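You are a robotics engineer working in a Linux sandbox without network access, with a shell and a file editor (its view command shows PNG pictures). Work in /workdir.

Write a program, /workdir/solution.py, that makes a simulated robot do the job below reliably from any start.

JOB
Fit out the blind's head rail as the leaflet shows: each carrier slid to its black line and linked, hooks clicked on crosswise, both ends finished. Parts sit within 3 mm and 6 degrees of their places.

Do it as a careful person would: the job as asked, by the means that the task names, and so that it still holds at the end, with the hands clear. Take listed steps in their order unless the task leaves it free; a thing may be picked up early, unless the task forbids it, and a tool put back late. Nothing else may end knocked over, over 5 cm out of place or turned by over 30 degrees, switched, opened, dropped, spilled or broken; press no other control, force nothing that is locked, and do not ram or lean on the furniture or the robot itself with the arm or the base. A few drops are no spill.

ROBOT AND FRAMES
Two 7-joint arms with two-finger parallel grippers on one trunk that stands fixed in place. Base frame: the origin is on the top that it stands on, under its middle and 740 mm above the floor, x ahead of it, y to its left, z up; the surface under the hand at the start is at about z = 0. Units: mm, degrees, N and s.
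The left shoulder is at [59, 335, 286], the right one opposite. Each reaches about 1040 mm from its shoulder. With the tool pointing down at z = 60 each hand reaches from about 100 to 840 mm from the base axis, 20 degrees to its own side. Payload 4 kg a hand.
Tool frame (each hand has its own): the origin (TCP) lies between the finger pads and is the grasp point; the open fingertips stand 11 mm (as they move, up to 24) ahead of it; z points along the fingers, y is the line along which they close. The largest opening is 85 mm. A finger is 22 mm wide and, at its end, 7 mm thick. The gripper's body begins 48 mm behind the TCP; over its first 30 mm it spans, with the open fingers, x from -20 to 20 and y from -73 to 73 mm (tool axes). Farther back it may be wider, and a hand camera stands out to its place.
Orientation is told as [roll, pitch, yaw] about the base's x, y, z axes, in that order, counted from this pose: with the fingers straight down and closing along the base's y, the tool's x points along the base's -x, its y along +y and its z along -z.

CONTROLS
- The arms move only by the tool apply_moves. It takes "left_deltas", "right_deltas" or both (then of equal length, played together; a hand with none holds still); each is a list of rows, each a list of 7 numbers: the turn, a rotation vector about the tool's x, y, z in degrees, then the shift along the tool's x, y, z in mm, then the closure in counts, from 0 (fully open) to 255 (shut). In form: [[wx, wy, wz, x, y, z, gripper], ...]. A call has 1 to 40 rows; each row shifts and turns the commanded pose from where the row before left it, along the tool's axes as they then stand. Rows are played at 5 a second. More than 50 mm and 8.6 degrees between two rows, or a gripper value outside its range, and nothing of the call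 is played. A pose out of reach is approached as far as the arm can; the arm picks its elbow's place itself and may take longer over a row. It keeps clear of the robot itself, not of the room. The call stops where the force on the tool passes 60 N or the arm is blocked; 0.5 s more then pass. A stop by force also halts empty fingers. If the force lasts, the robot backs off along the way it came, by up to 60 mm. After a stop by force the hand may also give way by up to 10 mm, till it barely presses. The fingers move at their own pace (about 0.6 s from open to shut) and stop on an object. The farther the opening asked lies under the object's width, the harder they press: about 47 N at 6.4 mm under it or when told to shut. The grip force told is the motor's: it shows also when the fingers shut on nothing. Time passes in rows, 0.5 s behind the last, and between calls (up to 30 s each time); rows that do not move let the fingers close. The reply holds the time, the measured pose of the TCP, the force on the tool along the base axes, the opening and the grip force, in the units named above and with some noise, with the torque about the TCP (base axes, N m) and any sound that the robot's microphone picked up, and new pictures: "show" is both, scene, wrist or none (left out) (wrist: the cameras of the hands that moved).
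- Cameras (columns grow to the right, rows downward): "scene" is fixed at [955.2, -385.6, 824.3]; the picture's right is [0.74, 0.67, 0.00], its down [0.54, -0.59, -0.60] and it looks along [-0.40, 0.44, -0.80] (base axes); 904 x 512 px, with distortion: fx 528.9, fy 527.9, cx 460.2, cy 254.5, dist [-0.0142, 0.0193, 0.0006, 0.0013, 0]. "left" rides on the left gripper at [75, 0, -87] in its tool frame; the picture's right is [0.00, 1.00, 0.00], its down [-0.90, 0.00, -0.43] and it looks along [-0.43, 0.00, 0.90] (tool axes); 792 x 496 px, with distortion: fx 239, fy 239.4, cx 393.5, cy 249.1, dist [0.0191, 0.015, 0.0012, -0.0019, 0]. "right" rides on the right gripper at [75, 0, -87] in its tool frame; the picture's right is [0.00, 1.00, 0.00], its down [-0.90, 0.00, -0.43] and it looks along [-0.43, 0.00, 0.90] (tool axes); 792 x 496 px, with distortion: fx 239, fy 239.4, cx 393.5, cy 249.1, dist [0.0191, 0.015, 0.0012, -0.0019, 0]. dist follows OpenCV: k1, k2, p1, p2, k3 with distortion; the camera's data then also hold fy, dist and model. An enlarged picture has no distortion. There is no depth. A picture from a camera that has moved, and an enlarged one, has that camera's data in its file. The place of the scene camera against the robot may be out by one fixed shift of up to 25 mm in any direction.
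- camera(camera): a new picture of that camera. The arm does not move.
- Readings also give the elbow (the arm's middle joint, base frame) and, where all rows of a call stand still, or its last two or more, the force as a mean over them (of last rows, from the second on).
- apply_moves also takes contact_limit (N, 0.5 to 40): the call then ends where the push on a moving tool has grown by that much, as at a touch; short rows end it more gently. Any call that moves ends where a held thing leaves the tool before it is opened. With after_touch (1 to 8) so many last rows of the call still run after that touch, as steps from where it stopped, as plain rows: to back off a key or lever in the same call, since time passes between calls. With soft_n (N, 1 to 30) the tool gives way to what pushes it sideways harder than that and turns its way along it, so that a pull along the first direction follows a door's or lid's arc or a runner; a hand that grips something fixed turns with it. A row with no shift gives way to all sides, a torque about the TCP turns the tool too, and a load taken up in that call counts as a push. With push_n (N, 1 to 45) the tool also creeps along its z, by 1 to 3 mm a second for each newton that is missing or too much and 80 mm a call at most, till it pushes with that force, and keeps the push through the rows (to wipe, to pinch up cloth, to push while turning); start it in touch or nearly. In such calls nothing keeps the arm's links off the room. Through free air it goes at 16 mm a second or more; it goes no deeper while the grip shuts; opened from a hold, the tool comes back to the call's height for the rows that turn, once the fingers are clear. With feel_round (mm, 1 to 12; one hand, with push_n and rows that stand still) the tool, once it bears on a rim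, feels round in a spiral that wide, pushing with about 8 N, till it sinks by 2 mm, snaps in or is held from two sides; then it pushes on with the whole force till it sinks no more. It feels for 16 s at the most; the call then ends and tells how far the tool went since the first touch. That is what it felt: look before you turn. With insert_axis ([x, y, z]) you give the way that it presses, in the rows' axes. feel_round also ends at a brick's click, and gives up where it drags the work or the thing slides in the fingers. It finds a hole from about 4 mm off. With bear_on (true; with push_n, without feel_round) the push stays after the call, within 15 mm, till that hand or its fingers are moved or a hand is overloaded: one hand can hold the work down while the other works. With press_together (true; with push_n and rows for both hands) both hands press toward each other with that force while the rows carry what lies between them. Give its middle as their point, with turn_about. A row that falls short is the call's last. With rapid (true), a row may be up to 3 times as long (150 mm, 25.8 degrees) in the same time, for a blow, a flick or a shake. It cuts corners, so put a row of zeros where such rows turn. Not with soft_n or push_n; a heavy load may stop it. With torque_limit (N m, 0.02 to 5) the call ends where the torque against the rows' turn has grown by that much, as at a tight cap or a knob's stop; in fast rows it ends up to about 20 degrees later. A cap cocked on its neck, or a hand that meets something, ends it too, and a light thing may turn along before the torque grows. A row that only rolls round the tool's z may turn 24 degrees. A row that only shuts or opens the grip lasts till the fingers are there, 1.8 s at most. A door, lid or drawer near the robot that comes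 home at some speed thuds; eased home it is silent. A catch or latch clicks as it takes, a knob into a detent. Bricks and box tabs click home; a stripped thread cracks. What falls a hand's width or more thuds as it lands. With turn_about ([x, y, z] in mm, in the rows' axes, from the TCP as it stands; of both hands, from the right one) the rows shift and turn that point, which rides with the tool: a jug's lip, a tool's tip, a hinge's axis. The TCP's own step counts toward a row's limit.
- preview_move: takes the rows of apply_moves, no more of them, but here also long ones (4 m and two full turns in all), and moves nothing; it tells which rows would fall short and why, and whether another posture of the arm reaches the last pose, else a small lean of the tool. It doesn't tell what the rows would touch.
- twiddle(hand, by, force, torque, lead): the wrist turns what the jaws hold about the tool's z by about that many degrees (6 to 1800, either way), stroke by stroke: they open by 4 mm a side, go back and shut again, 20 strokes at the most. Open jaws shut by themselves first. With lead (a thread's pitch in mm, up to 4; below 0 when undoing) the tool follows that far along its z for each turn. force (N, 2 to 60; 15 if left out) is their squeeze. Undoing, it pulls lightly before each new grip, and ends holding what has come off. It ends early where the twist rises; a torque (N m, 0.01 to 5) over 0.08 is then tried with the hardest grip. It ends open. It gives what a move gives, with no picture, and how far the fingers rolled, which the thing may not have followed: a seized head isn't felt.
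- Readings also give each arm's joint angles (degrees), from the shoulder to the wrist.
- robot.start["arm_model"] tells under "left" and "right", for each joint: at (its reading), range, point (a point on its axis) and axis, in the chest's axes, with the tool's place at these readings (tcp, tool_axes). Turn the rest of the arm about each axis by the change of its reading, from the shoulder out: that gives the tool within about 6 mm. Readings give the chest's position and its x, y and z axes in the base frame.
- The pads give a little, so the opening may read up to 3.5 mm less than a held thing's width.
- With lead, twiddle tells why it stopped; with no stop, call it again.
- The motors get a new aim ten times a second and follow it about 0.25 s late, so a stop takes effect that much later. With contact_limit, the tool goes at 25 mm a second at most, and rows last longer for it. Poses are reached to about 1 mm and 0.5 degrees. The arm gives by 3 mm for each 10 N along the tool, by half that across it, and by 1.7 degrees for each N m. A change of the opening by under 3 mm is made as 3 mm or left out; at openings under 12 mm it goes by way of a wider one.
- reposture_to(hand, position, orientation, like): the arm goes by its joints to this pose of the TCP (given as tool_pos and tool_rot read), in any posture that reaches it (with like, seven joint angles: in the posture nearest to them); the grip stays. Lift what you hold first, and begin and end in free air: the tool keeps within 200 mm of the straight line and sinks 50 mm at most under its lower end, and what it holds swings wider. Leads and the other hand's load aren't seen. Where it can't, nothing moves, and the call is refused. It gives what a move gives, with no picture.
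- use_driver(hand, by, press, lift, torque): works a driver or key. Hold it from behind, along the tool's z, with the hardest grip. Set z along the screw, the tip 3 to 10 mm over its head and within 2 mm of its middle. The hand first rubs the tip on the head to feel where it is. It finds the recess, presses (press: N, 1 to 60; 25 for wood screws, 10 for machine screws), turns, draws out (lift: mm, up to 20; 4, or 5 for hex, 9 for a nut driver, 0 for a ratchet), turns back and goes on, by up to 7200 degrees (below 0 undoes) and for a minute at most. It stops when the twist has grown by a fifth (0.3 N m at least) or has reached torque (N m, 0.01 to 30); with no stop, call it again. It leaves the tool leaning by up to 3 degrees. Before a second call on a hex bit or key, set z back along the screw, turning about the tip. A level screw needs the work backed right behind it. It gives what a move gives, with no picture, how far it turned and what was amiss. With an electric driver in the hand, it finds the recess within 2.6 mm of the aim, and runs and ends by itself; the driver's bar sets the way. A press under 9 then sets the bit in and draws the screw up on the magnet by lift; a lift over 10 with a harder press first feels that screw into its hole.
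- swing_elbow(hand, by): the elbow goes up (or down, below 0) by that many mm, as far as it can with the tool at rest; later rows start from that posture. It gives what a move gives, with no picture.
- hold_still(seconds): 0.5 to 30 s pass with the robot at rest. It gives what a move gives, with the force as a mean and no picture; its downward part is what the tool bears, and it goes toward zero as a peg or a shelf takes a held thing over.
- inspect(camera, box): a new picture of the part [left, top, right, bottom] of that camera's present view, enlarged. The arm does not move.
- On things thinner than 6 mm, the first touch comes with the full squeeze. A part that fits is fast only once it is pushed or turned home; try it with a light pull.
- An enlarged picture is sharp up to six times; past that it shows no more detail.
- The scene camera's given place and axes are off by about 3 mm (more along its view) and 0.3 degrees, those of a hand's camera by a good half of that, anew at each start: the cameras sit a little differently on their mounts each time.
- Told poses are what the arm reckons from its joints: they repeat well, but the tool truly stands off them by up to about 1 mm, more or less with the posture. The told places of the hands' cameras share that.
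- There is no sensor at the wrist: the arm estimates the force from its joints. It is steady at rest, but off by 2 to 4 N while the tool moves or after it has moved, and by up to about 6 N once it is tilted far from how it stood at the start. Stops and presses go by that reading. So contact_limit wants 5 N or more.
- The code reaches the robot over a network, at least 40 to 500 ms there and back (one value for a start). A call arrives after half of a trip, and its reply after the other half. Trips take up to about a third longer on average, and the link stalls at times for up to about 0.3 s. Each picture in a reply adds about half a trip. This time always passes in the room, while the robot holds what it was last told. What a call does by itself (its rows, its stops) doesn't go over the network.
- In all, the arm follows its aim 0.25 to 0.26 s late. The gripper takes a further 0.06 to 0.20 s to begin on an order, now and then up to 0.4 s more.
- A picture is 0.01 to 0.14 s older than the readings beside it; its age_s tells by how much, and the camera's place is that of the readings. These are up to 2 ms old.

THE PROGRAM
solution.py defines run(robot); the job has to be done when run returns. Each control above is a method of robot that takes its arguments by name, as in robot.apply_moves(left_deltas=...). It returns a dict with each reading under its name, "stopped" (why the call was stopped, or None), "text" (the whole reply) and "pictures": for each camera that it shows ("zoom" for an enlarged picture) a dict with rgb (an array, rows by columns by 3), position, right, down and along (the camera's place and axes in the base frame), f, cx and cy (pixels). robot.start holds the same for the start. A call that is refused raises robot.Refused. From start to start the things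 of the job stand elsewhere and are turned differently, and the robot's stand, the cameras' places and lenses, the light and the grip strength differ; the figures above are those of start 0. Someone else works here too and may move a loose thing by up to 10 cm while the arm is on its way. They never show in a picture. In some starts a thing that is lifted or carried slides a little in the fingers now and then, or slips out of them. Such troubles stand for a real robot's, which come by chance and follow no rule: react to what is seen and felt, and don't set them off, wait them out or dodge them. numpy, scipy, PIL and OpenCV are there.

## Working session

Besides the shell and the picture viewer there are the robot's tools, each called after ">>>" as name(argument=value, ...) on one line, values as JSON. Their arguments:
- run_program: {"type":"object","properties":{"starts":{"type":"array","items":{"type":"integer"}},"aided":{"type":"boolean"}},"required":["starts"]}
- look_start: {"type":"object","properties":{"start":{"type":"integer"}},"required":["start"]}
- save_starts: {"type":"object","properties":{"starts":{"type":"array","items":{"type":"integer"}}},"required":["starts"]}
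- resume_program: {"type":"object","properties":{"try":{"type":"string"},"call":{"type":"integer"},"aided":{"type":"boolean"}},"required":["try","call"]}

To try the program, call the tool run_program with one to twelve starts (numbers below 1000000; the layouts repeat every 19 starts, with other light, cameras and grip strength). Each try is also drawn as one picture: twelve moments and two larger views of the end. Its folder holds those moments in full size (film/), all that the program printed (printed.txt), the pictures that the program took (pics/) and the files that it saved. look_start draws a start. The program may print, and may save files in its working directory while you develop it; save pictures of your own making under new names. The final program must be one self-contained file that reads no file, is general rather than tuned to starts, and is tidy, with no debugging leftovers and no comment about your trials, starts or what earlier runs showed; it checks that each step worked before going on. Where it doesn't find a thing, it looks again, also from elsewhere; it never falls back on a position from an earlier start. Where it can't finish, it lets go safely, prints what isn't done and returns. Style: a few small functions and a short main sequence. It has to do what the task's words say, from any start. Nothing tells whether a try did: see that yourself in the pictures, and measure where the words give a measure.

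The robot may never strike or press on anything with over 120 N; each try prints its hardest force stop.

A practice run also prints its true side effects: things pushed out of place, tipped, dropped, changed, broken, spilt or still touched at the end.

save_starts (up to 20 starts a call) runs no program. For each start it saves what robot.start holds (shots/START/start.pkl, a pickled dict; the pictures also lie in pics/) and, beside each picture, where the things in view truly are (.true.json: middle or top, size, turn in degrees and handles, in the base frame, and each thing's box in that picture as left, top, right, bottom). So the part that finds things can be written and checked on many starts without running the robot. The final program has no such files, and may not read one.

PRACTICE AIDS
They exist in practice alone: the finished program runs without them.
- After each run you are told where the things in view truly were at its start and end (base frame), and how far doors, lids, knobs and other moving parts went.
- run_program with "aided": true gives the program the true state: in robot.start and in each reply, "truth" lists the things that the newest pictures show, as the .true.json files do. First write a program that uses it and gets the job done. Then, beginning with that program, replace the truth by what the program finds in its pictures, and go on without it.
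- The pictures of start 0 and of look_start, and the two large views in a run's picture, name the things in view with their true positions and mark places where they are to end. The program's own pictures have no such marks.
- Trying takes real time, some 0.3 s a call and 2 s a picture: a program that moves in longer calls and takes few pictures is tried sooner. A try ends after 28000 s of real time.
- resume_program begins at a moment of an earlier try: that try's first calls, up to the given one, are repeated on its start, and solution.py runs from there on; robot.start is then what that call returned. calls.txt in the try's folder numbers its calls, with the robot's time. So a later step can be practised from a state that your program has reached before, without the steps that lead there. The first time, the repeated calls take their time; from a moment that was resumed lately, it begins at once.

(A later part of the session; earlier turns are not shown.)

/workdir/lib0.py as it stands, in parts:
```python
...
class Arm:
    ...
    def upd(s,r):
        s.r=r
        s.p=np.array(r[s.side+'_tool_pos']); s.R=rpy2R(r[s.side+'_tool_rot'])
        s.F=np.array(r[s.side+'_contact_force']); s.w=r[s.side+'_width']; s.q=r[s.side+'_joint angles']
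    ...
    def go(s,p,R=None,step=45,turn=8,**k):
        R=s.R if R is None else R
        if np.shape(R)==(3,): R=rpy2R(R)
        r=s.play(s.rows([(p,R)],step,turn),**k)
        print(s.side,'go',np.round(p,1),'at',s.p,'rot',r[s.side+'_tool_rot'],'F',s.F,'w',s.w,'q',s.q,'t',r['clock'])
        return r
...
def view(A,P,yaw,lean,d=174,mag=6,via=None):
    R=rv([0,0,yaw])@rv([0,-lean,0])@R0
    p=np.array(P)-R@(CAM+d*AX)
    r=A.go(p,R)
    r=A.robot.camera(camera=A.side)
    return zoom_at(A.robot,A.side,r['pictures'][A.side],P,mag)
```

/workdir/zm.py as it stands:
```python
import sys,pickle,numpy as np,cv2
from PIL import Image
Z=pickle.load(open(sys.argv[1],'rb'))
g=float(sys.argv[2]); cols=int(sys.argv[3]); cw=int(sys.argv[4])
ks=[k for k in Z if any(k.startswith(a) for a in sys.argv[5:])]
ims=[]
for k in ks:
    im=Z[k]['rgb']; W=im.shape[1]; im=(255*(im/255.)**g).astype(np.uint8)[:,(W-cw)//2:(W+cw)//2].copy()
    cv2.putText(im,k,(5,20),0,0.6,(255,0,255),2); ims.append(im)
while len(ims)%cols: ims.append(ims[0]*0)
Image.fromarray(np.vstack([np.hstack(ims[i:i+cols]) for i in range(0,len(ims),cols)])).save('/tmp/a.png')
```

>>> run_program(starts=[5])

```text
start 5: the program ran to its end; ended at 69 s after 69 calls; force stops 0; side effects: none; picture: runs/007_start5/film.png
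truly, at the start (base frame, mm): blind head rail middle [370.0, -20.0, 22.0], turned 90.0 degrees; slat carrier middle [635.0, 275.0, 28.0], turned 81.0 degrees; slat carrier middle [508.0, 188.0, 33.0], turned -78.0 degrees; slat carrier middle [452.0, 227.0, 33.0], turned 23.0 degrees; slat carrier middle [482.0, 310.0, 33.0], turned -136.0 degrees; slat carrier middle [576.0, 13.0, 30.0], turned 68.0 degrees; red end stop middle [638.0, 77.0, 7.0], turned -170.0 degrees; grey end plug middle [572.0, 215.0, 24.0], turned 90.0 degrees; blue spacer link middle [555.0, -302.0, 15.0], turned 95.0 degrees; blue spacer link middle [361.0, -319.0, 7.0], turned -175.0 degrees; blue spacer link middle [562.0, -191.0, 15.0], turned -115.0 degrees; blue spacer link middle [565.0, -110.0, 15.0], turned -148.0 degrees; black slat hook middle [498.0, -338.0, 25.0], turned 91.0 degrees; black slat hook middle [508.0, -236.0, 16.0], turned -6.0 degrees; black slat hook middle [410.0, -223.0, 9.0], turned 98.0 degrees; black slat hook middle [442.0, -188.0, 8.0], turned -17.0 degrees
truly, at the end (base frame, mm): blind head rail middle [370.0, -20.0, 22.0], turned 90.0 degrees; slat carrier middle [635.0, 275.0, 28.0], turned 81.0 degrees; slat carrier middle [508.0, 188.0, 33.0], turned -78.0 degrees; slat carrier middle [452.0, 227.0, 33.0], turned 23.0 degrees; slat carrier middle [482.0, 310.0, 33.0], turned -136.0 degrees; slat carrier middle [576.0, 13.0, 30.0], turned 68.0 degrees; red end stop middle [638.0, 77.0, 7.0], turned -170.0 degrees; grey end plug middle [572.0, 215.0, 24.0], turned 90.0 degrees; blue spacer link middle [555.0, -302.0, 15.0], turned 95.0 degrees; blue spacer link middle [361.0, -319.0, 7.0], turned -175.0 degrees; blue spacer link middle [562.0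, -191.0, 15.0], turned -115.0 degrees; blue spacer link middle [565.0, -110.0, 15.0], turned -148.0 degrees; black slat hook middle [498.0, -338.0, 25.0], turned 91.0 degrees; black slat hook middle [508.0, -236.0, 16.0], turned -6.0 degrees; black slat hook middle [410.0, -223.0, 9.0], turned 98.0 degrees; black slat hook middle [442.0, -188.0, 8.0], turned -17.0 degrees
7.3
240 4.4 0.0 28.4
255 0.0 29.9 29.5
200 18.0 0.1 31.0
100 52.0 0.1 32.3
0 84.8 0.1 33.6
real 34.014028549194336
{'stopped': None, 'text': 'left hand would fall short: row 2, 3 (row 2: joint 4 at its end (1 is at the shoulder); short by 145.0 mm and 0.0 degrees; no clear posture reaches the last pose from here)', 'left hand would fall short': 'row 2, 3 (row 2: joint 4 at its end (1 is at the shoulder); short by 145.0 mm and 0.0 degrees; no clear posture reaches the last pose from here)', 'pictures': {}}
left go [500 200 250] at [498.8 199.1 250.5] rot [0.2, 0.0, 89.9] F [ 0.3  0.5 -1.2] w 84.8 q [-10.9, 29.4, -42.9, 86.7, 20.4, 72.2, 55.5] t 37.1
left go [500 100 250] at [499.6  99.8 250.2] rot [0.0, -0.1, -179.9] F [0.6 0.1 0.6] w 84.8 q [14.7, 29.8, -20.9, 79.4, 10.7, 72.8, -36.3] t 40.1
left go [300.1 170.   92.2] at [302.  171.4  91.3] rot [0.1, -29.7, 179.7] F [-0.8  0.1  1. ] w 84.8 q [5.5, 39.8, -23.9, 109.0, 1.9, 60.7, -29.0] t 42.8
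left go [300.1 110.   92.2] at [299.4 110.5  92.2] rot [-0.2, -30.0, 179.9] F [-2.4  1.8  0.8] w 84.8 q [12.9, 42.0, -24.6, 103.8, -0.5, 62.2, -34.9] t 45.2
left go [300.1  50.   92.2] at [300.   49.1  92.4] rot [-0.3, -30.0, -180.0] F [-0.4  0.6  1.9] w 84.8 q [20.0, 44.9, -24.7, 96.9, -2.2, 64.4, -40.2] t 46.8
left go [300.1 -20.   92.2] at [300.4 -19.8  93. ] rot [0.1, -30.1, -179.8] F [-0.9  0.6  0.9] w 84.8 q [27.0, 48.8, -24.5, 87.6, -3.8, 67.5, -45.3] t 48.4
left go [300.1 -90.   92.2] at [300.6 -90.   92.3] rot [0.1, -30.1, -179.8] F [0.9 0.4 1. ] w 84.8 q [33.7, 53.9, -24.9, 75.9, -3.8, 72.0, -50.8] t 50.1
left go [ 300.1 -150.    92.2] at [ 300.  -149.6   92.1] rot [0.3, -30.1, 179.7] F [-0.7  2.2  0.5] w 84.8 q [39.8, 58.9, -24.1, 63.6, -4.2, 77.5, -54.2] t 51.9
left go [500 100 250] at [499.2  98.5 251.1] rot [-0.1, 0.1, 179.9] F [-0.6  1.4  0.8] w 84.8 q [16.4, 29.3, -18.5, 79.5, 9.5, 72.5, -35.4] t 55.6
left go [571.4  80.   78.1] at [572.3  81.4  79.4] rot [0.1, -24.9, 179.9] F [-0.5  1.2  1. ] w 84.8 q [16.4, 68.2, -16.6, 39.0, 4.8, 96.6, -26.2] t 58.0
left go [545.   53.6  78.1] at [544.6  54.1  77.2] rot [0.0, -25.3, 90.1] F [-0.6  1.7 -0.8] w 84.8 q [30.9, 60.4, -21.9, 59.7, 36.5, 84.1, 33.5] t 62.4
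left go [545.  109.8  76.5] at [544.6 109.2  76.4] rot [-0.4, 25.2, 89.9] F [-0.9  1.7  1. ] w 84.8 q [-17.6, 53.8, -48.3, 95.3, 21.4, 37.0, 59.8] t 65.0
left go [529.6  80.   81.7] at [530.4  80.3  81.4] rot [0.0, -14.8, 0.1] F [-0.3  1.8 -1.8] w 84.8 q [4.1, 47.8, -46.5, 99.9, 61.9, 48.1, 98.3] t 68.8
```

```bash
cd /workdir; head -34 runs/007_start5/printed.txt | cut -c1-220; python3 zm.py runs/007_start5/z.pkl 0.7 2 792 leaf170 leaf110 leaf50 leaf-90 ; mv /tmp/a.png /tmp/b.png; python3 zm.py runs/007_start5/z.pkl 0.6 3 620 fing eye
```

```text
right go [ 480 -450  300] at [ 480.3 -450.   300. ] rot [0.0, 0.0, 0.0] F [ 0.5  0.8 -0.8] w 85.2 q [29.8, 31.5, 75.5, 87.3, -30.5, 84.7, -133.6] t 2.0
left go [450 450 200] at [450.4 450.1 199.6] rot [-0.3, 0.0, 0.1] F [ 1.1  1.9 -0.1] w 85.2 q [-49.8, 27.4, -46.2, 101.7, 22.2, 60.6, 175.4] t 4.3
    5.5 [450.3, 449.7, 199.8] [0.0, 0.0, 0.2] [0.7, 1.5, -0.2] 85.2
    6.6 [450.3, 449.7, 199.8] [0.0, 0.0, 0.2] [0.7, 1.5, -0.3] 85.2
    7.8 [450.3, 449.8, 199.8] [0.0, 0.0, 0.2] [0.6, 1.6, -0.2] 85.2
    8.7 [450.3, 449.8, 199.8] [0.0, 0.0, 0.2] [0.7, 1.5, -0.3] 85.2
    9.5 [450.3, 449.7, 199.8] [0.0, 0.0, 0.2] [0.7, 1.5, -0.2] 85.2
far then zero row
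    10.6 [449.2, 540.4, 199.8] [-0.2, 0.0, 0.2] [0.2, 1.4, -0.1] 85.2
    11.4 [449.3, 539.9, 199.5] [0.0, 0.0, 0.2] [0.1, 1.1, 0.3] 85.2
    12.9 [449.4, 449.5, 199.6] [0.0, 0.0, 0.2] [0.1, 3.0, 0.2] 85.2
    13.8 [449.4, 449.6, 199.5] [0.0, 0.0, 0.2] [0.1, 3.0, 0.2] 85.2
    14.6 [449.4, 449.6, 199.5] [0.0, 0.0, 0.2] [0.2, 3.0, 0.2] 85.2
    15.5 [449.4, 449.6, 199.5] [0.0, 0.0, 0.2] [0.1, 3.0, 0.3] 85.2
    16.4 [448.8, 450.4, 199.3] [0.0, 0.0, 0.2] [0.3, 2.5, 0.4] 85.2
real 11.062016010284424
dict_keys(['stopped', 'text', 'taken', 'pictures'])
0 85.2 0.1 17.5
40 72.4 0.2 18.9
80 58.4 0.0 19.9
120 45.2 0.1 21.0
150 35.2 0.0 22.5
170 28.4 0.1 23.6
190 21.2 0.0 24.9
210 15.2 0.0 26.0
225 10.4 0.1 27.3
240 4.4 0.0 28.4
255 0.0 29.9 29.5
200 18.0 0.1 31.0
100 52.0 0.1 32.3
0 84.8 0.1 33.6
real 34.014028549194336
{'stopped': None, 'text': 'left hand would fall short: row 2, 3 (row 2: joint 4 at its end (1 is at the shoulder); short by 145.0 mm and 0.0 degrees; no clear posture reaches the last pose from here)', 'left hand would f
left go [500 200 250] at [498.8 199.1 250.5] rot [0.2, 0.0, 89.9] F [ 0.3  0.5 -1.2] w 84.8 q [-10.9, 29.4, -42.9, 86.7, 20.4, 72.2, 55.5] t 37.1
```

View /tmp/b.png

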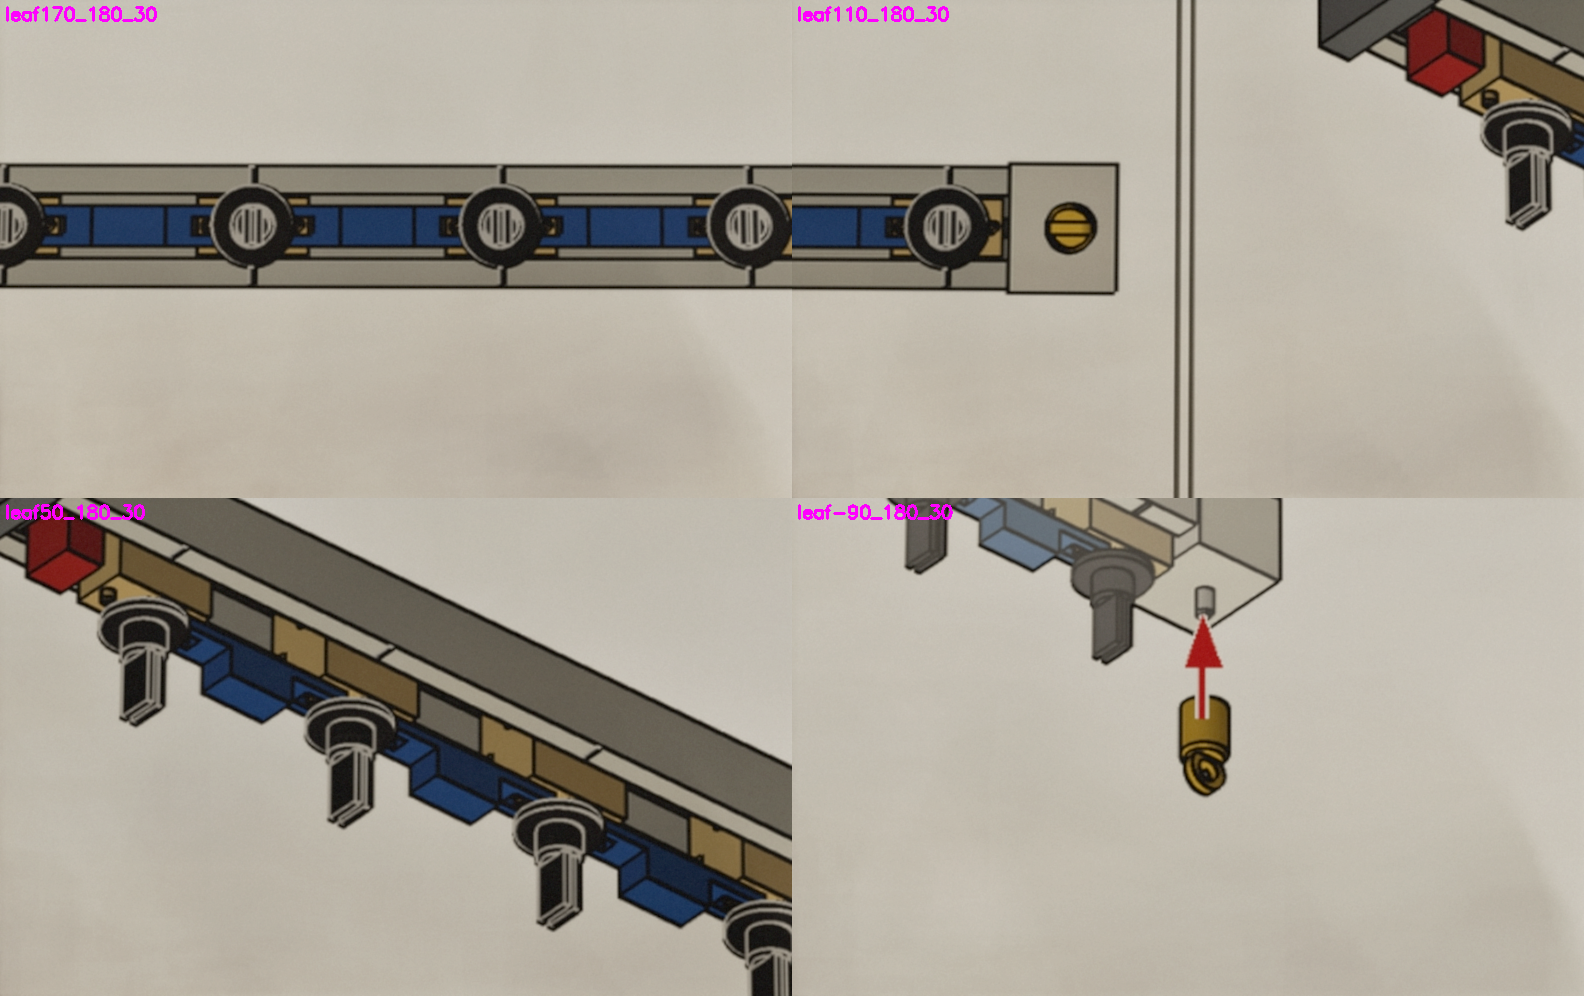

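View /tmp/a.png

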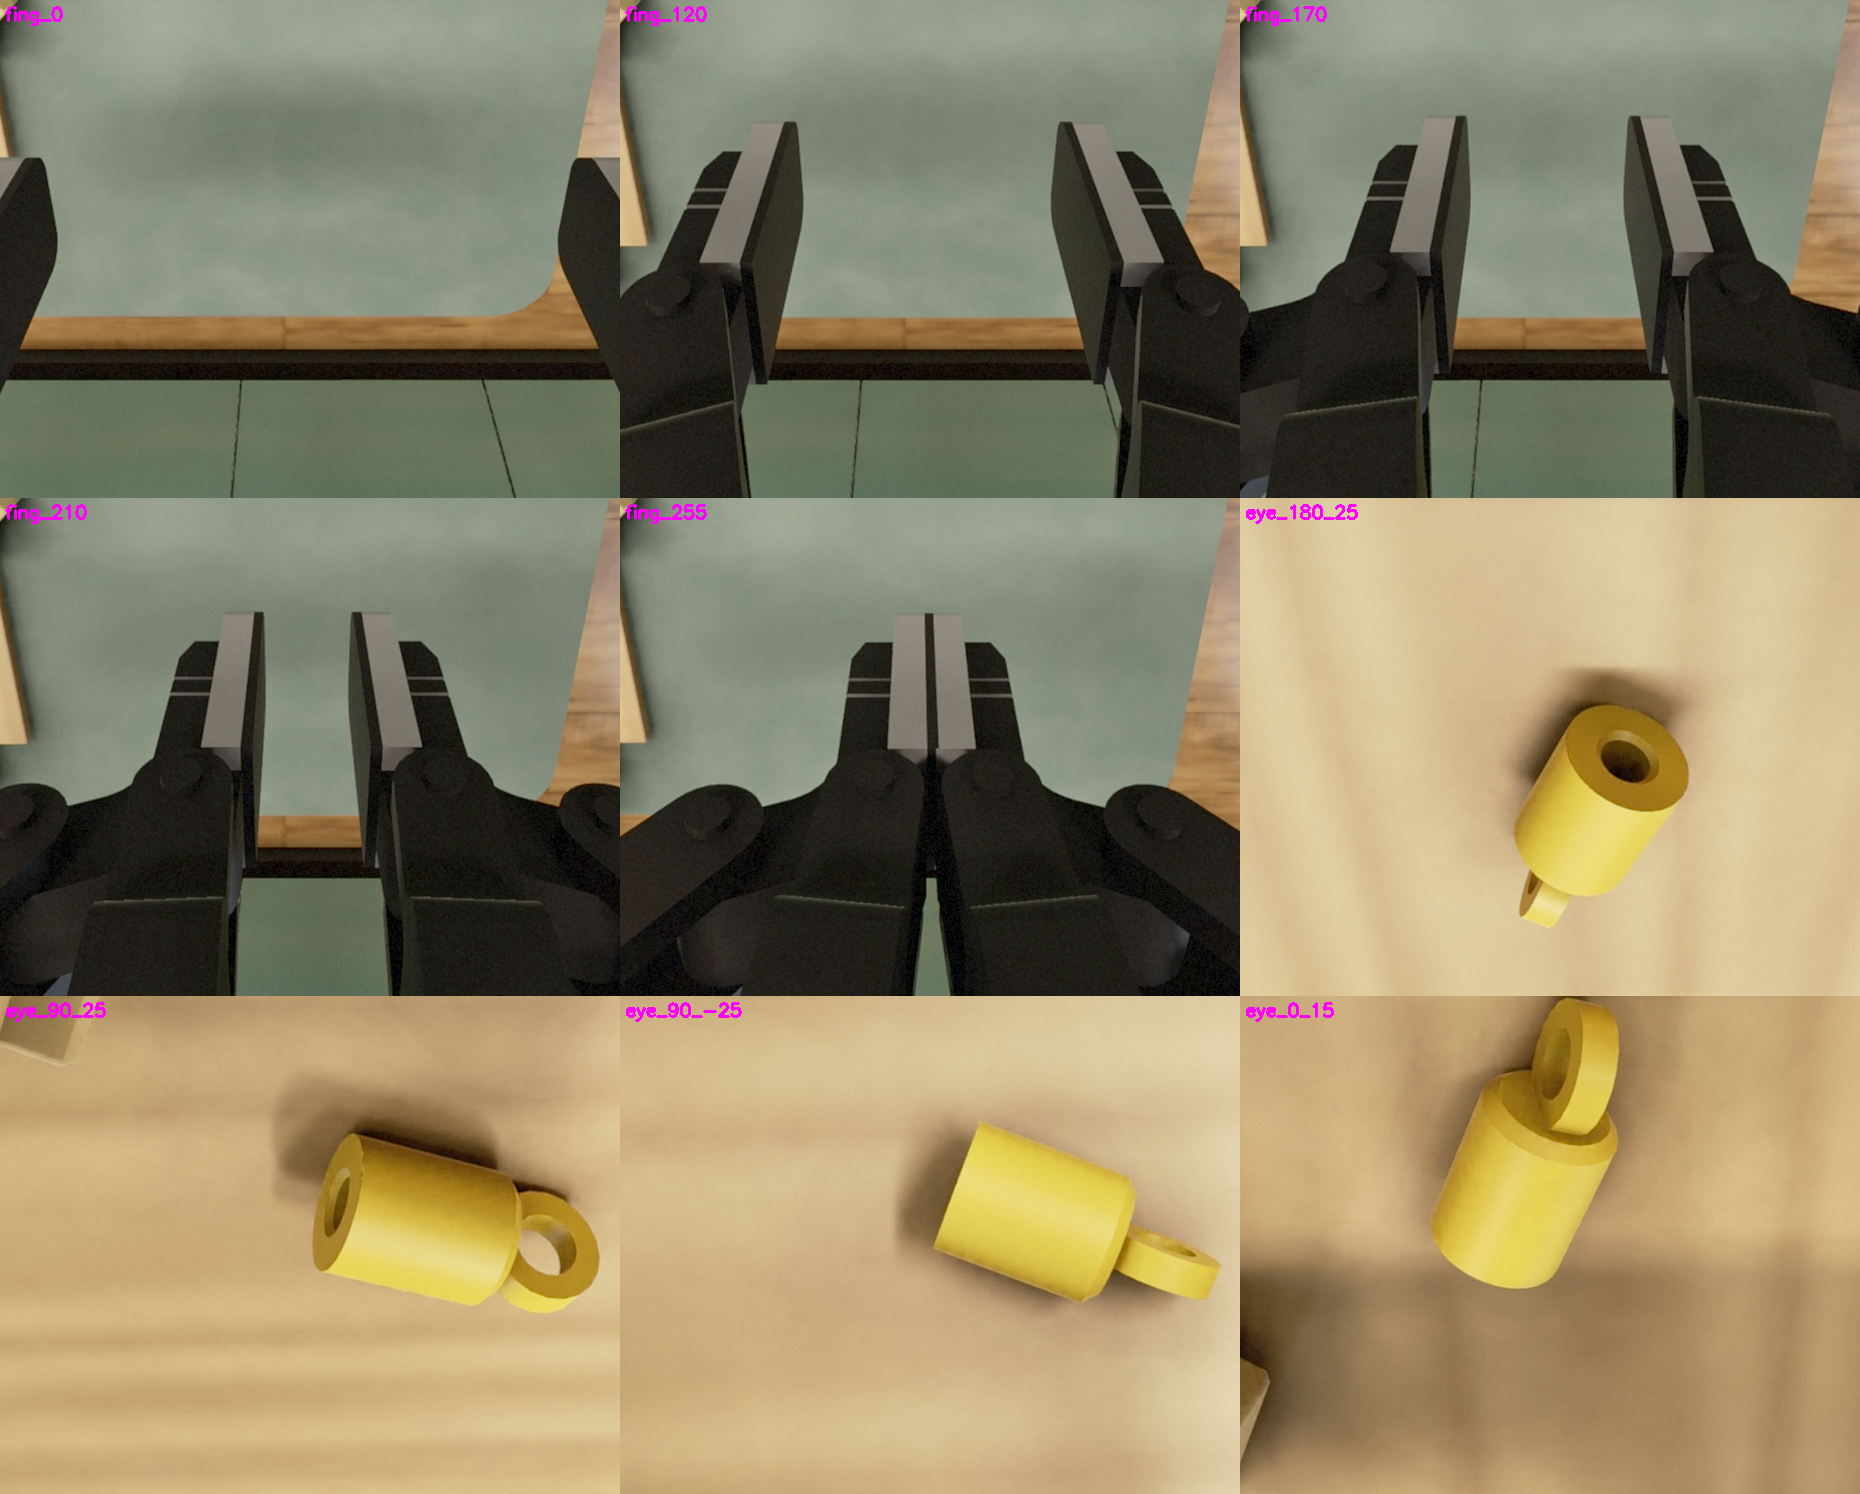

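```bash
cd /workdir; cat > solution.py <<'E'
import sys,time; sys.path.insert(0,'/workdir')
from lib0 import *
def run(robot):
    L,Rr=Arm(robot,'left'),Arm(robot,'right')
    Rr.go([480,-450,300],[0,0,0])
    L.go([400,330,150],[0,0,90])
    r=robot.hold_still(seconds=0.5); L.upd(r)
    p0=L.p.copy(); R=L.R.copy(); c=np.zeros(3)
    def st(d,n=1,still=0):
        nonlocal c
        d=np.array(d,float); c=c+d
        r=robot.apply_moves(left_deltas=[[0,0,0,*map(float,R.T@d/n),0]]*n+[[0]*7]*still); L.upd(r)
        print('cmd',np.round(c,2),'err',np.round(L.p-p0-c,1),'pos',np.round(L.p-p0,1),r['left_tool_rot'],r['left_contact_force'])
    for ax in range(3):
        e=np.eye(3)[ax]
        for i in range(8): st(.3*e)
        for i in range(8): st(-.3*e)
    print('approach runs')
    for k in range(3):
        st([0,0,10],1,1); st([0,0,-5],2,1); st([0,0,-2],2,1); st([0,0,-3],3,1); st([.4,0,0])
    for k in range(3):
        st([0,10,0],1,1); st([0,-5,0],2,1); st([0,-2,0],2,1); st([0,-3,0],3,1); st([.4,0,0])
    print('long')
    for k in range(8): st([0,-30,0],3,0)
    print(robot.apply_moves(left_deltas=[[0,0,0,0,0,-5,0]]*3,contact_limit=6)['text'])
    Z={}
    L.go([500,200,250],[0,0,130])
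    L.go([500,100,250],[0,0,180])
    for y in (220,200):
        Z[f'leaf{y}']=view(L,[285,y,45],180,30,150,6)
    pickle.dump(Z,open('z.pkl','wb'))
E
```

```text
(no output)
```

>>> run_program(starts=[5])

```text
start 5: the program ran to its end; ended at 104 s after 98 calls; force stops 0; side effects: none; picture: runs/008_start5/film.png
truly, at the start (base frame, mm): blind head rail middle [370.0, -20.0, 22.0], turned 90.0 degrees; slat carrier middle [635.0, 275.0, 28.0], turned 81.0 degrees; slat carrier middle [508.0, 188.0, 33.0], turned -78.0 degrees; slat carrier middle [452.0, 227.0, 33.0], turned 23.0 degrees; slat carrier middle [482.0, 310.0, 33.0], turned -136.0 degrees; slat carrier middle [576.0, 13.0, 30.0], turned 68.0 degrees; red end stop middle [638.0, 77.0, 7.0], turned -170.0 degrees; grey end plug middle [572.0, 215.0, 24.0], turned 90.0 degrees; blue spacer link middle [555.0, -302.0, 15.0], turned 95.0 degrees; blue spacer link middle [361.0, -319.0, 7.0], turned -175.0 degrees; blue spacer link middle [562.0, -191.0, 15.0], turned -115.0 degrees; blue spacer link middle [565.0, -110.0, 15.0], turned -148.0 degrees; black slat hook middle [498.0, -338.0, 25.0], turned 91.0 degrees; black slat hook middle [508.0, -236.0, 16.0], turned -6.0 degrees; black slat hook middle [410.0, -223.0, 9.0], turned 98.0 degrees; black slat hook middle [442.0, -188.0, 8.0], turned -17.0 degrees
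truly, at the end (base frame, mm): blind head rail middle [370.0, -20.0, 22.0], turned 90.0 degrees; slat carrier middle [635.0, 275.0, 28.0], turned 81.0 degrees; slat carrier middle [508.0, 188.0, 33.0], turned -78.0 degrees; slat carrier middle [452.0, 227.0, 33.0], turned 23.0 degrees; slat carrier middle [482.0, 310.0, 33.0], turned -136.0 degrees; slat carrier middle [576.0, 13.0, 30.0], turned 68.0 degrees; red end stop middle [638.0, 77.0, 7.0], turned -170.0 degrees; grey end plug middle [572.0, 215.0, 24.0], turned 90.0 degrees; blue spacer link middle [555.0, -302.0, 15.0], turned 95.0 degrees; blue spacer link middle [361.0, -319.0, 7.0], turned -175.0 degrees; blue spacer link middle [562.0, -191.0, 15.0], turned -115.0 degrees; blue spacer link middle [565.0, -110.0, 15.0], turned -148.0 degrees; black slat hook middle [498.0, -338.0, 25.0], turned 91.0 degrees; black slat hook middle [508.0, -236.0, 16.0], turned -6.0 degrees; black slat hook middle [410.0, -223.0, 9.0], turned 98.0 degrees; black slat hook middle [442.0, -188.0, 8.0], turned -17.0 degrees
7] [1.0, 0.3, 0.7]
cmd [2. 3. 0.] err [-0.5  0.  -0.7] pos [ 1.5  3.  -0.7] [-0.1, 0.2, 89.7] [0.9, 0.8, 1.6]
cmd [2. 0. 0.] err [-0.1  0.5 -1. ] pos [ 1.9  0.5 -1. ] [-0.1, 0.2, 89.7] [-0.6, 1.8, 1.5]
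cmd [2.4 0.  0. ] err [-0.6  0.6 -1. ] pos [ 1.8  0.6 -1. ] [-0.1, 0.2, 89.7] [-0.6, 1.8, 1.5]
long
cmd [  2.4 -30.    0. ] err [-0.2 -0.1 -0.8] pos [  2.2 -30.1  -0.8] [-0.1, 0.2, 89.7] [-0.7, 1.8, -1.9]
cmd [  2.4 -60.    0. ] err [ 0.8  0.  -0.9] pos [  3.2 -60.   -0.9] [-0.1, 0.2, 89.7] [-1.6, 1.5, -0.3]
cmd [  2.4 -90.    0. ] err [ 0.2  0.  -0.9] pos [  2.6 -90.   -0.9] [-0.1, 0.1, 89.7] [-0.6, 2.0, -0.2]
cmd [   2.4 -120.     0. ] err [ 0.4  0.  -1. ] pos [   2.8 -120.    -1. ] [-0.1, 0.2, 89.7] [-0.3, 2.4, 0.2]
cmd [   2.4 -150.     0. ] err [ 0.6 -0.6 -0.7] pos [   3.  -150.6   -0.7] [-0.1, 0.1, 89.7] [0.1, 1.1, -0.3]
cmd [   2.4 -180.     0. ] err [ 1.6 -0.3 -0.3] pos [   4.  -180.3   -0.3] [-0.1, 0.2, 89.7] [-0.4, 1.5, 0.1]
cmd [   2.4 -210.     0. ] err [1.6 0.1 0. ] pos [   4.  -209.9    0. ] [-0.1, 0.1, 89.7] [0.3, 1.9, 0.7]
cmd [   2.4 -240.     0. ] err [ 1.8 -0.3 -0.4] pos [   4.2 -240.3   -0.4] [-0.1, 0.1, 89.7] [0.4, 2.5, -0.2]
clock: 95.6
left_tool_pos: [403.6, 90.3, 165.8]
left_tool_rot: [-0.2, 0.2, 89.7]
left_contact_force: [0.9, -0.2, 0.7]
left_moment: [-0.03, 0.12, 0.11]
left_width: 85.2
left_finger_force: 0.0
left_joint angles: [23.4, 25.1, -15.5, 103.9, 8.2, 51.8, 47.7]
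left_elbow: [224.0, 265.0, 667.8]
right_tool_pos: [480.7, -449.6, 299.7]
right_tool_rot: [0.0, 0.0, 0.0]
right_contact_force: [0.3, 0.6, -0.9]
right_moment: [-0.05, 0.02, 0.13]
right_width: 85.2
right_finger_force: 0.0
right_joint angles: [29.8, 31.5, 75.4, 87.3, -30.6, 84.7, -133.6]
right_elbow: [260.9, -227.0, 641.1]
left joints allow a turn about the tool's z of: [180.0, -290.0]
chest position: [-0.0, -0.2, 285.7]
chest axes: [[1.0, 0.0, 0.0], [0.0, 1.0, 0.0], [0.0, 0.0, 1.0]]
left go [500 200 250] at [500.1 200.5 265. ] rot [0.2, 0.0, 130.1] F [0.2 1.  0.5] w 85.2 q [13.1, 22.7, -4.4, 85.9, 1.6, 71.5, 32.3] t 97.5
left go [500 100 250] at [500.2 100.1 249.2] rot [-0.4, 0.0, -179.8] F [-0.8  0.3  0.6] w 85.2 q [31.8, 28.1, 6.7, 80.1, -2.9, 72.1, -25.3] t 99.6
left go [300.1 220.   92.2] at [299.9 220.1  92. ] rot [0.2, -29.9, 179.8] F [-1.2  0.8  0.1] w 85.2 q [17.4, 35.5, 3.0, 113.0, -10.3, 61.1, -7.0] t 101.8
left go [300.1 200.   92.2] at [300.4 199.6  92.3] rot [0.1, -30.0, 179.9] F [-0.1  0.6  1.5] w 85.2 q [19.6, 36.0, 2.2, 111.6, -11.3, 61.7, -9.4] t 103.2
```

```bash
cd /workdir; head -92 runs/008_start5/printed.txt | cut -c1-130; python3 zm.py runs/008_start5/z.pkl 0.7 1 792 leaf
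```

```text
right go [ 480 -450  300] at [ 480.7 -449.6  299.7] rot [0.0, 0.0, 0.0] F [ 0.4  0.9 -0.7] w 85.2 q [29.8, 31.5, 75.5, 87.3, -30.6
left go [400 330 150] at [399.5 330.5 150.7] rot [-0.1, 0.3, 90.0] F [-1.4  1.5  0.5] w 85.2 q [-9.4, 17.5, -11.0, 119.3, 4.3, 43.
cmd [0.3 0.  0. ] err [-0.3  0.  -0.1] pos [ 0.   0.  -0.1] [-0.1, 0.2, 89.7] [-1.3, 1.5, 0.5]
cmd [0.6 0.  0. ] err [ 0.7  0.  -0.5] pos [ 1.3  0.  -0.5] [-0.1, 0.2, 89.7] [-0.6, 0.8, 0.5]
cmd [0.9 0.  0. ] err [-0.1  0.1 -1.2] pos [ 0.8  0.1 -1.2] [-0.1, 0.2, 89.7] [-0.4, 0.9, 0.2]
cmd [1.2 0.  0. ] err [-0.3  0.1 -1.2] pos [ 0.9  0.1 -1.2] [-0.1, 0.2, 89.7] [-0.4, 0.9, 0.2]
cmd [1.5 0.  0. ] err [ 0.5 -0.1  0. ] pos [ 2.  -0.1  0. ] [-0.1, 0.2, 89.7] [-0.5, 1.2, 0.5]
cmd [1.8 0.  0. ] err [-0.3  0.  -0.5] pos [ 1.5  0.  -0.5] [-0.1, 0.2, 89.7] [-0.3, 1.5, 0.4]
cmd [2.1 0.  0. ] err [-0.6  0.  -0.5] pos [ 1.5  0.  -0.5] [-0.1, 0.2, 89.7] [-0.3, 1.6, 0.4]
cmd [2.4 0.  0. ] err [ 0.5 -0.1 -0.3] pos [ 2.9 -0.1 -0.3] [-0.1, 0.2, 89.7] [0.7, 1.9, 0.6]
cmd [2.1 0.  0. ] err [ 0.9 -0.1 -0.2] pos [ 3.  -0.1 -0.2] [-0.1, 0.2, 89.7] [0.7, 1.9, 0.6]
cmd [1.8 0.  0. ] err [ 0.3  0.  -0.5] pos [ 2.1  0.  -0.5] [-0.2, 0.2, 89.7] [1.0, 2.1, 0.2]
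cmd [1.5 0.  0. ] err [ 0.5 -0.1 -0.7] pos [ 2.  -0.1 -0.7] [-0.1, 0.2, 89.7] [1.0, 2.2, 0.0]
cmd [1.2 0.  0. ] err [ 0.9 -0.1 -0.7] pos [ 2.1 -0.1 -0.7] [-0.1, 0.2, 89.7] [1.0, 2.2, 0.0]
cmd [0.9 0.  0. ] err [-0.2  0.2 -0.6] pos [ 0.7  0.2 -0.6] [-0.1, 0.2, 89.7] [1.1, 2.5, -0.3]
cmd [0.6 0.  0. ] err [ 0.1  0.1 -0.7] pos [ 0.7  0.1 -0.7] [-0.1, 0.2, 89.7] [1.2, 2.4, -0.3]
cmd [0.3 0.  0. ] err [ 0.4  0.2 -0.7] pos [ 0.7  0.2 -0.7] [-0.1, 0.2, 89.7] [1.1, 2.4, -0.3]
cmd [-0.  0.  0.] err [ 0.7  0.1 -0.7] pos [ 0.7  0.1 -0.7] [-0.1, 0.2, 89.7] [1.1, 2.4, -0.4]
cmd [-0.   0.3  0. ] err [ 0.7 -0.2 -0.7] pos [ 0.7  0.1 -0.7] [-0.1, 0.2, 89.7] [1.2, 2.5, -0.3]
cmd [-0.   0.6  0. ] err [ 0.   0.3 -0.5] pos [ 0.   0.9 -0.5] [-0.1, 0.2, 89.8] [0.8, 2.6, -0.5]
cmd [-0.   0.9  0. ] err [ 0.  -0.1 -0.5] pos [ 0.   0.8 -0.5] [-0.1, 0.2, 89.7] [0.8, 2.6, -0.6]
cmd [-0.   1.2  0. ] err [ 0.  -0.4 -0.5] pos [ 0.   0.8 -0.5] [-0.1, 0.2, 89.7] [0.8, 2.6, -0.5]
cmd [-0.   1.5  0. ] err [ 0.  -0.7 -0.5] pos [ 0.   0.8 -0.5] [-0.1, 0.2, 89.7] [0.8, 2.5, -0.5]
cmd [-0.   1.8  0. ] err [ 0.1  0.  -0.8] pos [ 0.1  1.8 -0.8] [-0.1, 0.2, 89.8] [-0.1, 2.0, -0.5]
cmd [-0.   2.1  0. ] err [ 0.1 -0.4 -0.8] pos [ 0.1  1.7 -0.8] [-0.1, 0.2, 89.7] [-0.1, 1.9, -0.5]
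cmd [-0.   2.4  0. ] err [ 0.   0.5 -0.7] pos [ 0.   2.9 -0.7] [-0.1, 0.2, 89.8] [-0.5, 2.6, 0.3]
cmd [-0.   2.1  0. ] err [ 0.   0.1 -0.8] pos [ 0.   2.2 -0.8] [-0.1, 0.2, 89.7] [-0.4, 2.3, 0.0]
cmd [-0.   1.8  0. ] err [ 0.   0.4 -0.8] pos [ 0.   2.2 -0.8] [-0.1, 0.2, 89.7] [-0.3, 2.2, -0.1]
cmd [-0.   1.5  0. ] err [ 0.   0.7 -0.8] pos [ 0.   2.2 -0.8] [-0.1, 0.2, 89.7] [-0.4, 2.3, 0.0]
cmd [-0.   1.2  0. ] err [ 0.  -0.5 -0.6] pos [ 0.   0.7 -0.6] [-0.1, 0.2, 89.7] [-1.1, 2.4, 0.8]
cmd [-0.   0.9  0. ] err [ 0.  -0.2 -0.6] pos [ 0.   0.7 -0.6] [-0.1, 0.2, 89.7] [-1.1, 2.3, 0.9]
cmd [-0.   0.6  0. ] err [ 0.   0.1 -0.6] pos [ 0.   0.7 -0.6] [-0.1, 0.2, 89.7] [-1.1, 2.4, 0.8]
cmd [-0.   0.3  0. ] err [ 0.   0.4 -0.6] pos [ 0.   0.7 -0.6] [-0.1, 0.2, 89.7] [-1.1, 2.4, 0.8]
cmd [-0. -0.  0.] err [ 0.8  0.1 -0.6] pos [ 0.8  0.1 -0.6] [-0.1, 0.2, 89.7] [-1.0, 2.5, 0.1]
cmd [-0.  -0.   0.3] err [ 0.8  0.1 -1. ] pos [ 0.8  0.1 -0.7] [-0.1, 0.2, 89.7] [-1.0, 2.5, 0.1]
cmd [-0.  -0.   0.6] err [ 0.6  0.1 -0.1] pos [0.6 0.1 0.5] [-0.1, 0.2, 89.7] [-0.2, 2.1, 0.2]
cmd [-0.  -0.   0.9] err [ 0.6  0.1 -0.6] pos [0.6 0.1 0.3] [-0.1, 0.2, 89.7] [-0.2, 2.1, 0.3]
cmd [-0.  -0.   1.2] err [ 0.6  0.1 -0.9] pos [0.6 0.1 0.3] [-0.1, 0.2, 89.7] [-0.1, 2.1, 0.2]
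cmd [-0.  -0.   1.5] err [ 0.4 -0.5 -0.6] pos [ 0.4 -0.5  0.9] [-0.2, 0.2, 89.7] [0.6, 1.4, -0.1]
cmd [-0.  -0.   1.8] err [ 0.3 -0.2 -1.3] pos [ 0.3 -0.2  0.5] [-0.1, 0.2, 89.7] [0.4, 1.3, 0.3]
cmd [-0.  -0.   2.1] err [ 0.3 -0.1 -0.5] pos [ 0.3 -0.1  1.6] [-0.1, 0.2, 89.7] [0.6, 0.8, 0.5]
cmd [-0.  -0.   2.4] err [ 0.3 -0.1 -0.9] pos [ 0.3 -0.1  1.5] [-0.1, 0.2, 89.7] [0.7, 0.7, 0.4]
cmd [-0.  -0.   2.1] err [ 0.3 -0.2 -0.6] pos [ 0.3 -0.2  1.5] [-0.1, 0.2, 89.7] [0.6, 0.7, 0.5]
cmd [-0.  -0.   1.8] err [ 0.3 -0.1 -0.3] pos [ 0.3 -0.1  1.5] [-0.1, 0.2, 89.7] [0.6, 0.8, 0.5]
cmd [-0.  -0.   1.5] err [ 0.5  0.  -1. ] pos [0.5 0.  0.5] [-0.1, 0.2, 89.7] [0.6, 0.7, 0.2]
cmd [-0.  -0.   1.2] err [ 0.5  0.  -0.6] pos [0.5 0.  0.6] [-0.1, 0.2, 89.7] [0.6, 0.7, 0.2]
cmd [-0.  -0.   0.9] err [ 0.5  0.  -0.3] pos [0.5 0.  0.6] [-0.1, 0.2, 89.7] [0.6, 0.7, 0.2]
cmd [-0.  -0.   0.6] err [0.5 0.  0. ] pos [0.5 0.  0.6] [-0.1, 0.2, 89.7] [0.6, 0.7, 0.2]
cmd [-0.  -0.   0.3] err [ 0.4 -0.1 -0.9] pos [ 0.4 -0.1 -0.6] [-0.1, 0.2, 89.7] [0.2, 0.7, 0.7]
cmd [-0. -0. -0.] err [ 0.4 -0.1 -0.4] pos [ 0.4 -0.1 -0.4] [-0.1, 0.2, 89.7] [0.2, 0.6, 0.7]
approach runs
cmd [-0. -0. 10.] err [ 0.  -0.1 -0.7] pos [ 0.  -0.1  9.3] [-0.1, 0.2, 89.7] [1.9, 2.1, 0.7]
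cmd [-0. -0.  5.] err [ 0.   0.  -0.7] pos [0.  0.  4.3] [-0.1, 0.2, 89.7] [2.1, 1.6, 1.0]
cmd [-0. -0.  3.] err [ 0.   0.1 -0.6] pos [0.  0.1 2.4] [-0.1, 0.2, 89.7] [0.9, 2.2, 1.3]
cmd [-0. -0.  0.] err [ 0.1  0.1 -0.9] pos [ 0.1  0.1 -0.9] [-0.1, 0.2, 89.7] [1.0, 2.0, 0.8]
cmd [ 0.4 -0.   0. ] err [-0.2  0.1 -0.7] pos [ 0.2  0.1 -0.7] [-0.1, 0.2, 89.7] [1.1, 2.1, 0.9]
cmd [ 0.4 -0.  10. ] err [-0.4 -0.1 -0.6] pos [ 0.  -0.1  9.4] [-0.1, 0.2, 89.7] [-0.5, 2.1, 0.2]
cmd [ 0.4 -0.   5. ] err [-0.   0.  -0.8] pos [0.4 0.  4.2] [-0.1, 0.2, 89.7] [-0.3, 0.9, 1.6]
cmd [ 0.4 -0.   3. ] err [-0.1  0.  -0.9] pos [0.3 0.  2.1] [-0.1, 0.2, 89.7] [-0.5, 1.1, 1.5]
cmd [ 0.4 -0.   0. ] err [0.3 0.  0. ] pos [0.7 0.  0. ] [-0.1, 0.2, 89.7] [-0.8, 1.3, 1.8]
cmd [ 0.8 -0.   0. ] err [-0.1  0.   0. ] pos [0.7 0.  0. ] [-0.1, 0.2, 89.7] [-0.9, 1.3, 1.8]
cmd [ 0.8 -0.  10. ] err [ 0.2 -0.1 -0.1] pos [ 1.  -0.1  9.9] [-0.1, 0.2, 89.7] [1.1, 1.3, -0.1]
cmd [ 0.8 -0.   5. ] err [ 0.3  0.  -0.4] pos [1.1 0.  4.6] [-0.1, 0.2, 89.7] [0.6, 1.9, 1.3]
cmd [ 0.8 -0.   3. ] err [ 0.4  0.1 -0.7] pos [1.2 0.1 2.3] [-0.1, 0.2, 89.7] [0.3, 1.5, 1.1]
cmd [ 0.8 -0.   0. ] err [-0.1  0.  -0.3] pos [ 0.7  0.  -0.3] [-0.1, 0.2, 89.7] [0.1, 0.5, 1.5]
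cmd [ 1.2 -0.   0. ] err [-0.6  0.  -0.4] pos [ 0.6  0.  -0.4] [-0.1, 0.2, 89.7] [0.0, 0.4, 1.4]
cmd [ 1.2 10.   0. ] err [ 0.1  0.2 -0.4] pos [ 1.3 10.2 -0.4] [-0.1, 0.2, 89.7] [-0.5, 0.5, 0.8]
cmd [1.2 5.  0. ] err [-0.1  0.  -0.8] pos [ 1.1  5.  -0.8] [-0.1, 0.2, 89.7] [-0.4, 1.0, 0.1]
cmd [1.2 3.  0. ] err [ 0.4 -0.5 -0.6] pos [ 1.6  2.5 -0.6] [-0.1, 0.2, 89.7] [0.4, 1.0, 0.2]
cmd [1.2 0.  0. ] err [ 0.1 -0.5 -0.6] pos [ 1.3 -0.5 -0.6] [-0.1, 0.2, 89.7] [0.7, 1.5, -0.6]
cmd [1.6 0.  0. ] err [-0.2 -0.4 -0.6] pos [ 1.4 -0.4 -0.6] [-0.1, 0.2, 89.7] [0.7, 1.5, -0.7]
cmd [ 1.6 10.   0. ] err [-0.   0.5 -0.6] pos [ 1.6 10.5 -0.6] [-0.1, 0.2, 89.7] [0.7, 0.9, -0.7]
cmd [1.6 5.  0. ] err [-0.1  0.  -0.6] pos [ 1.5  5.  -0.6] [-0.1, 0.2, 89.7] [0.3, 2.4, -0.5]
cmd [1.6 3.  0. ] err [-0.1  0.1 -0.6] pos [ 1.5  3.1 -0.6] [-0.1, 0.2, 89.7] [0.3, 3.1, -0.1]
cmd [1.6 0.  0. ] err [ 0.1  0.6 -0.5] pos [ 1.7  0.6 -0.5] [-0.1, 0.2, 89.7] [-0.8, 2.0, 0.3]
cmd [2. 0. 0.] err [-0.3  0.6 -0.5] pos [ 1.7  0.6 -0.5] [-0.1, 0.2, 89.7] [-0.8, 2.0, 0.4]
cmd [ 2. 10.  0.] err [-0.7  0.2 -0.6] pos [ 1.3 10.2 -0.6] [-0.1, 0.2, 89.8] [0.4, 1.1, 0.2]
cmd [2. 5. 0.] err [ 0.1  0.3 -0.5] pos [ 2.1  5.3 -0.5] [-0.1, 0.2, 89.7] [1.0, 0.3, 0.7]
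cmd [2. 3. 0.] err [-0.5  0.  -0.7] pos [ 1.5  3.  -0.7] [-0.1, 0.2, 89.7] [0.9, 0.8, 1.6]
cmd [2. 0. 0.] err [-0.1  0.5 -1. ] pos [ 1.9  0.5 -1. ] [-0.1, 0.2, 89.7] [-0.6, 1.8, 1.5]
cmd [2.4 0.  0. ] err [-0.6  0.6 -1. ] pos [ 1.8  0.6 -1. ] [-0.1, 0.2, 89.7] [-0.6, 1.8, 1.5]
long
cmd [  2.4 -30.    0. ] err [-0.2 -0.1 -0.8] pos [  2.2 -30.1  -0.8] [-0.1, 0.2, 89.7] [-0.7, 1.8, -1.9]
cmd [  2.4 -60.    0. ] err [ 0.8  0.  -0.9] pos [  3.2 -60.   -0.9] [-0.1, 0.2, 89.7] [-1.6, 1.5, -0.3]
cmd [  2.4 -90.    0. ] err [ 0.2  0.  -0.9] pos [  2.6 -90.   -0.9] [-0.1, 0.1, 89.7] [-0.6, 2.0, -0.2]
cmd [   2.4 -120.     0. ] err [ 0.4  0.  -1. ] pos [   2.8 -120.    -1. ] [-0.1, 0.2, 89.7] [-0.3, 2.4, 0.2]
cmd [   2.4 -150.     0. ] err [ 0.6 -0.6 -0.7] pos [   3.  -150.6   -0.7] [-0.1, 0.1, 89.7] [0.1, 1.1, -0.3]
cmd [   2.4 -180.     0. ] err [ 1.6 -0.3 -0.3] pos [   4.  -180.3   -0.3] [-0.1, 0.2, 89.7] [-0.4, 1.5, 0.1]
cmd [   2.4 -210.     0. ] err [1.6 0.1 0. ] pos [   4.  -209.9    0. ] [-0.1, 0.1, 89.7] [0.3, 1.9, 0.7]
cmd [   2.4 -240.     0. ] err [ 1.8 -0.3 -0.4] pos [   4.2 -240.3   -0.4] [-0.1, 0.1, 89.7] [0.4, 2.5, -0.2]
clock: 95.6
left_tool_pos: [403.6, 90.3, 165.8]
```

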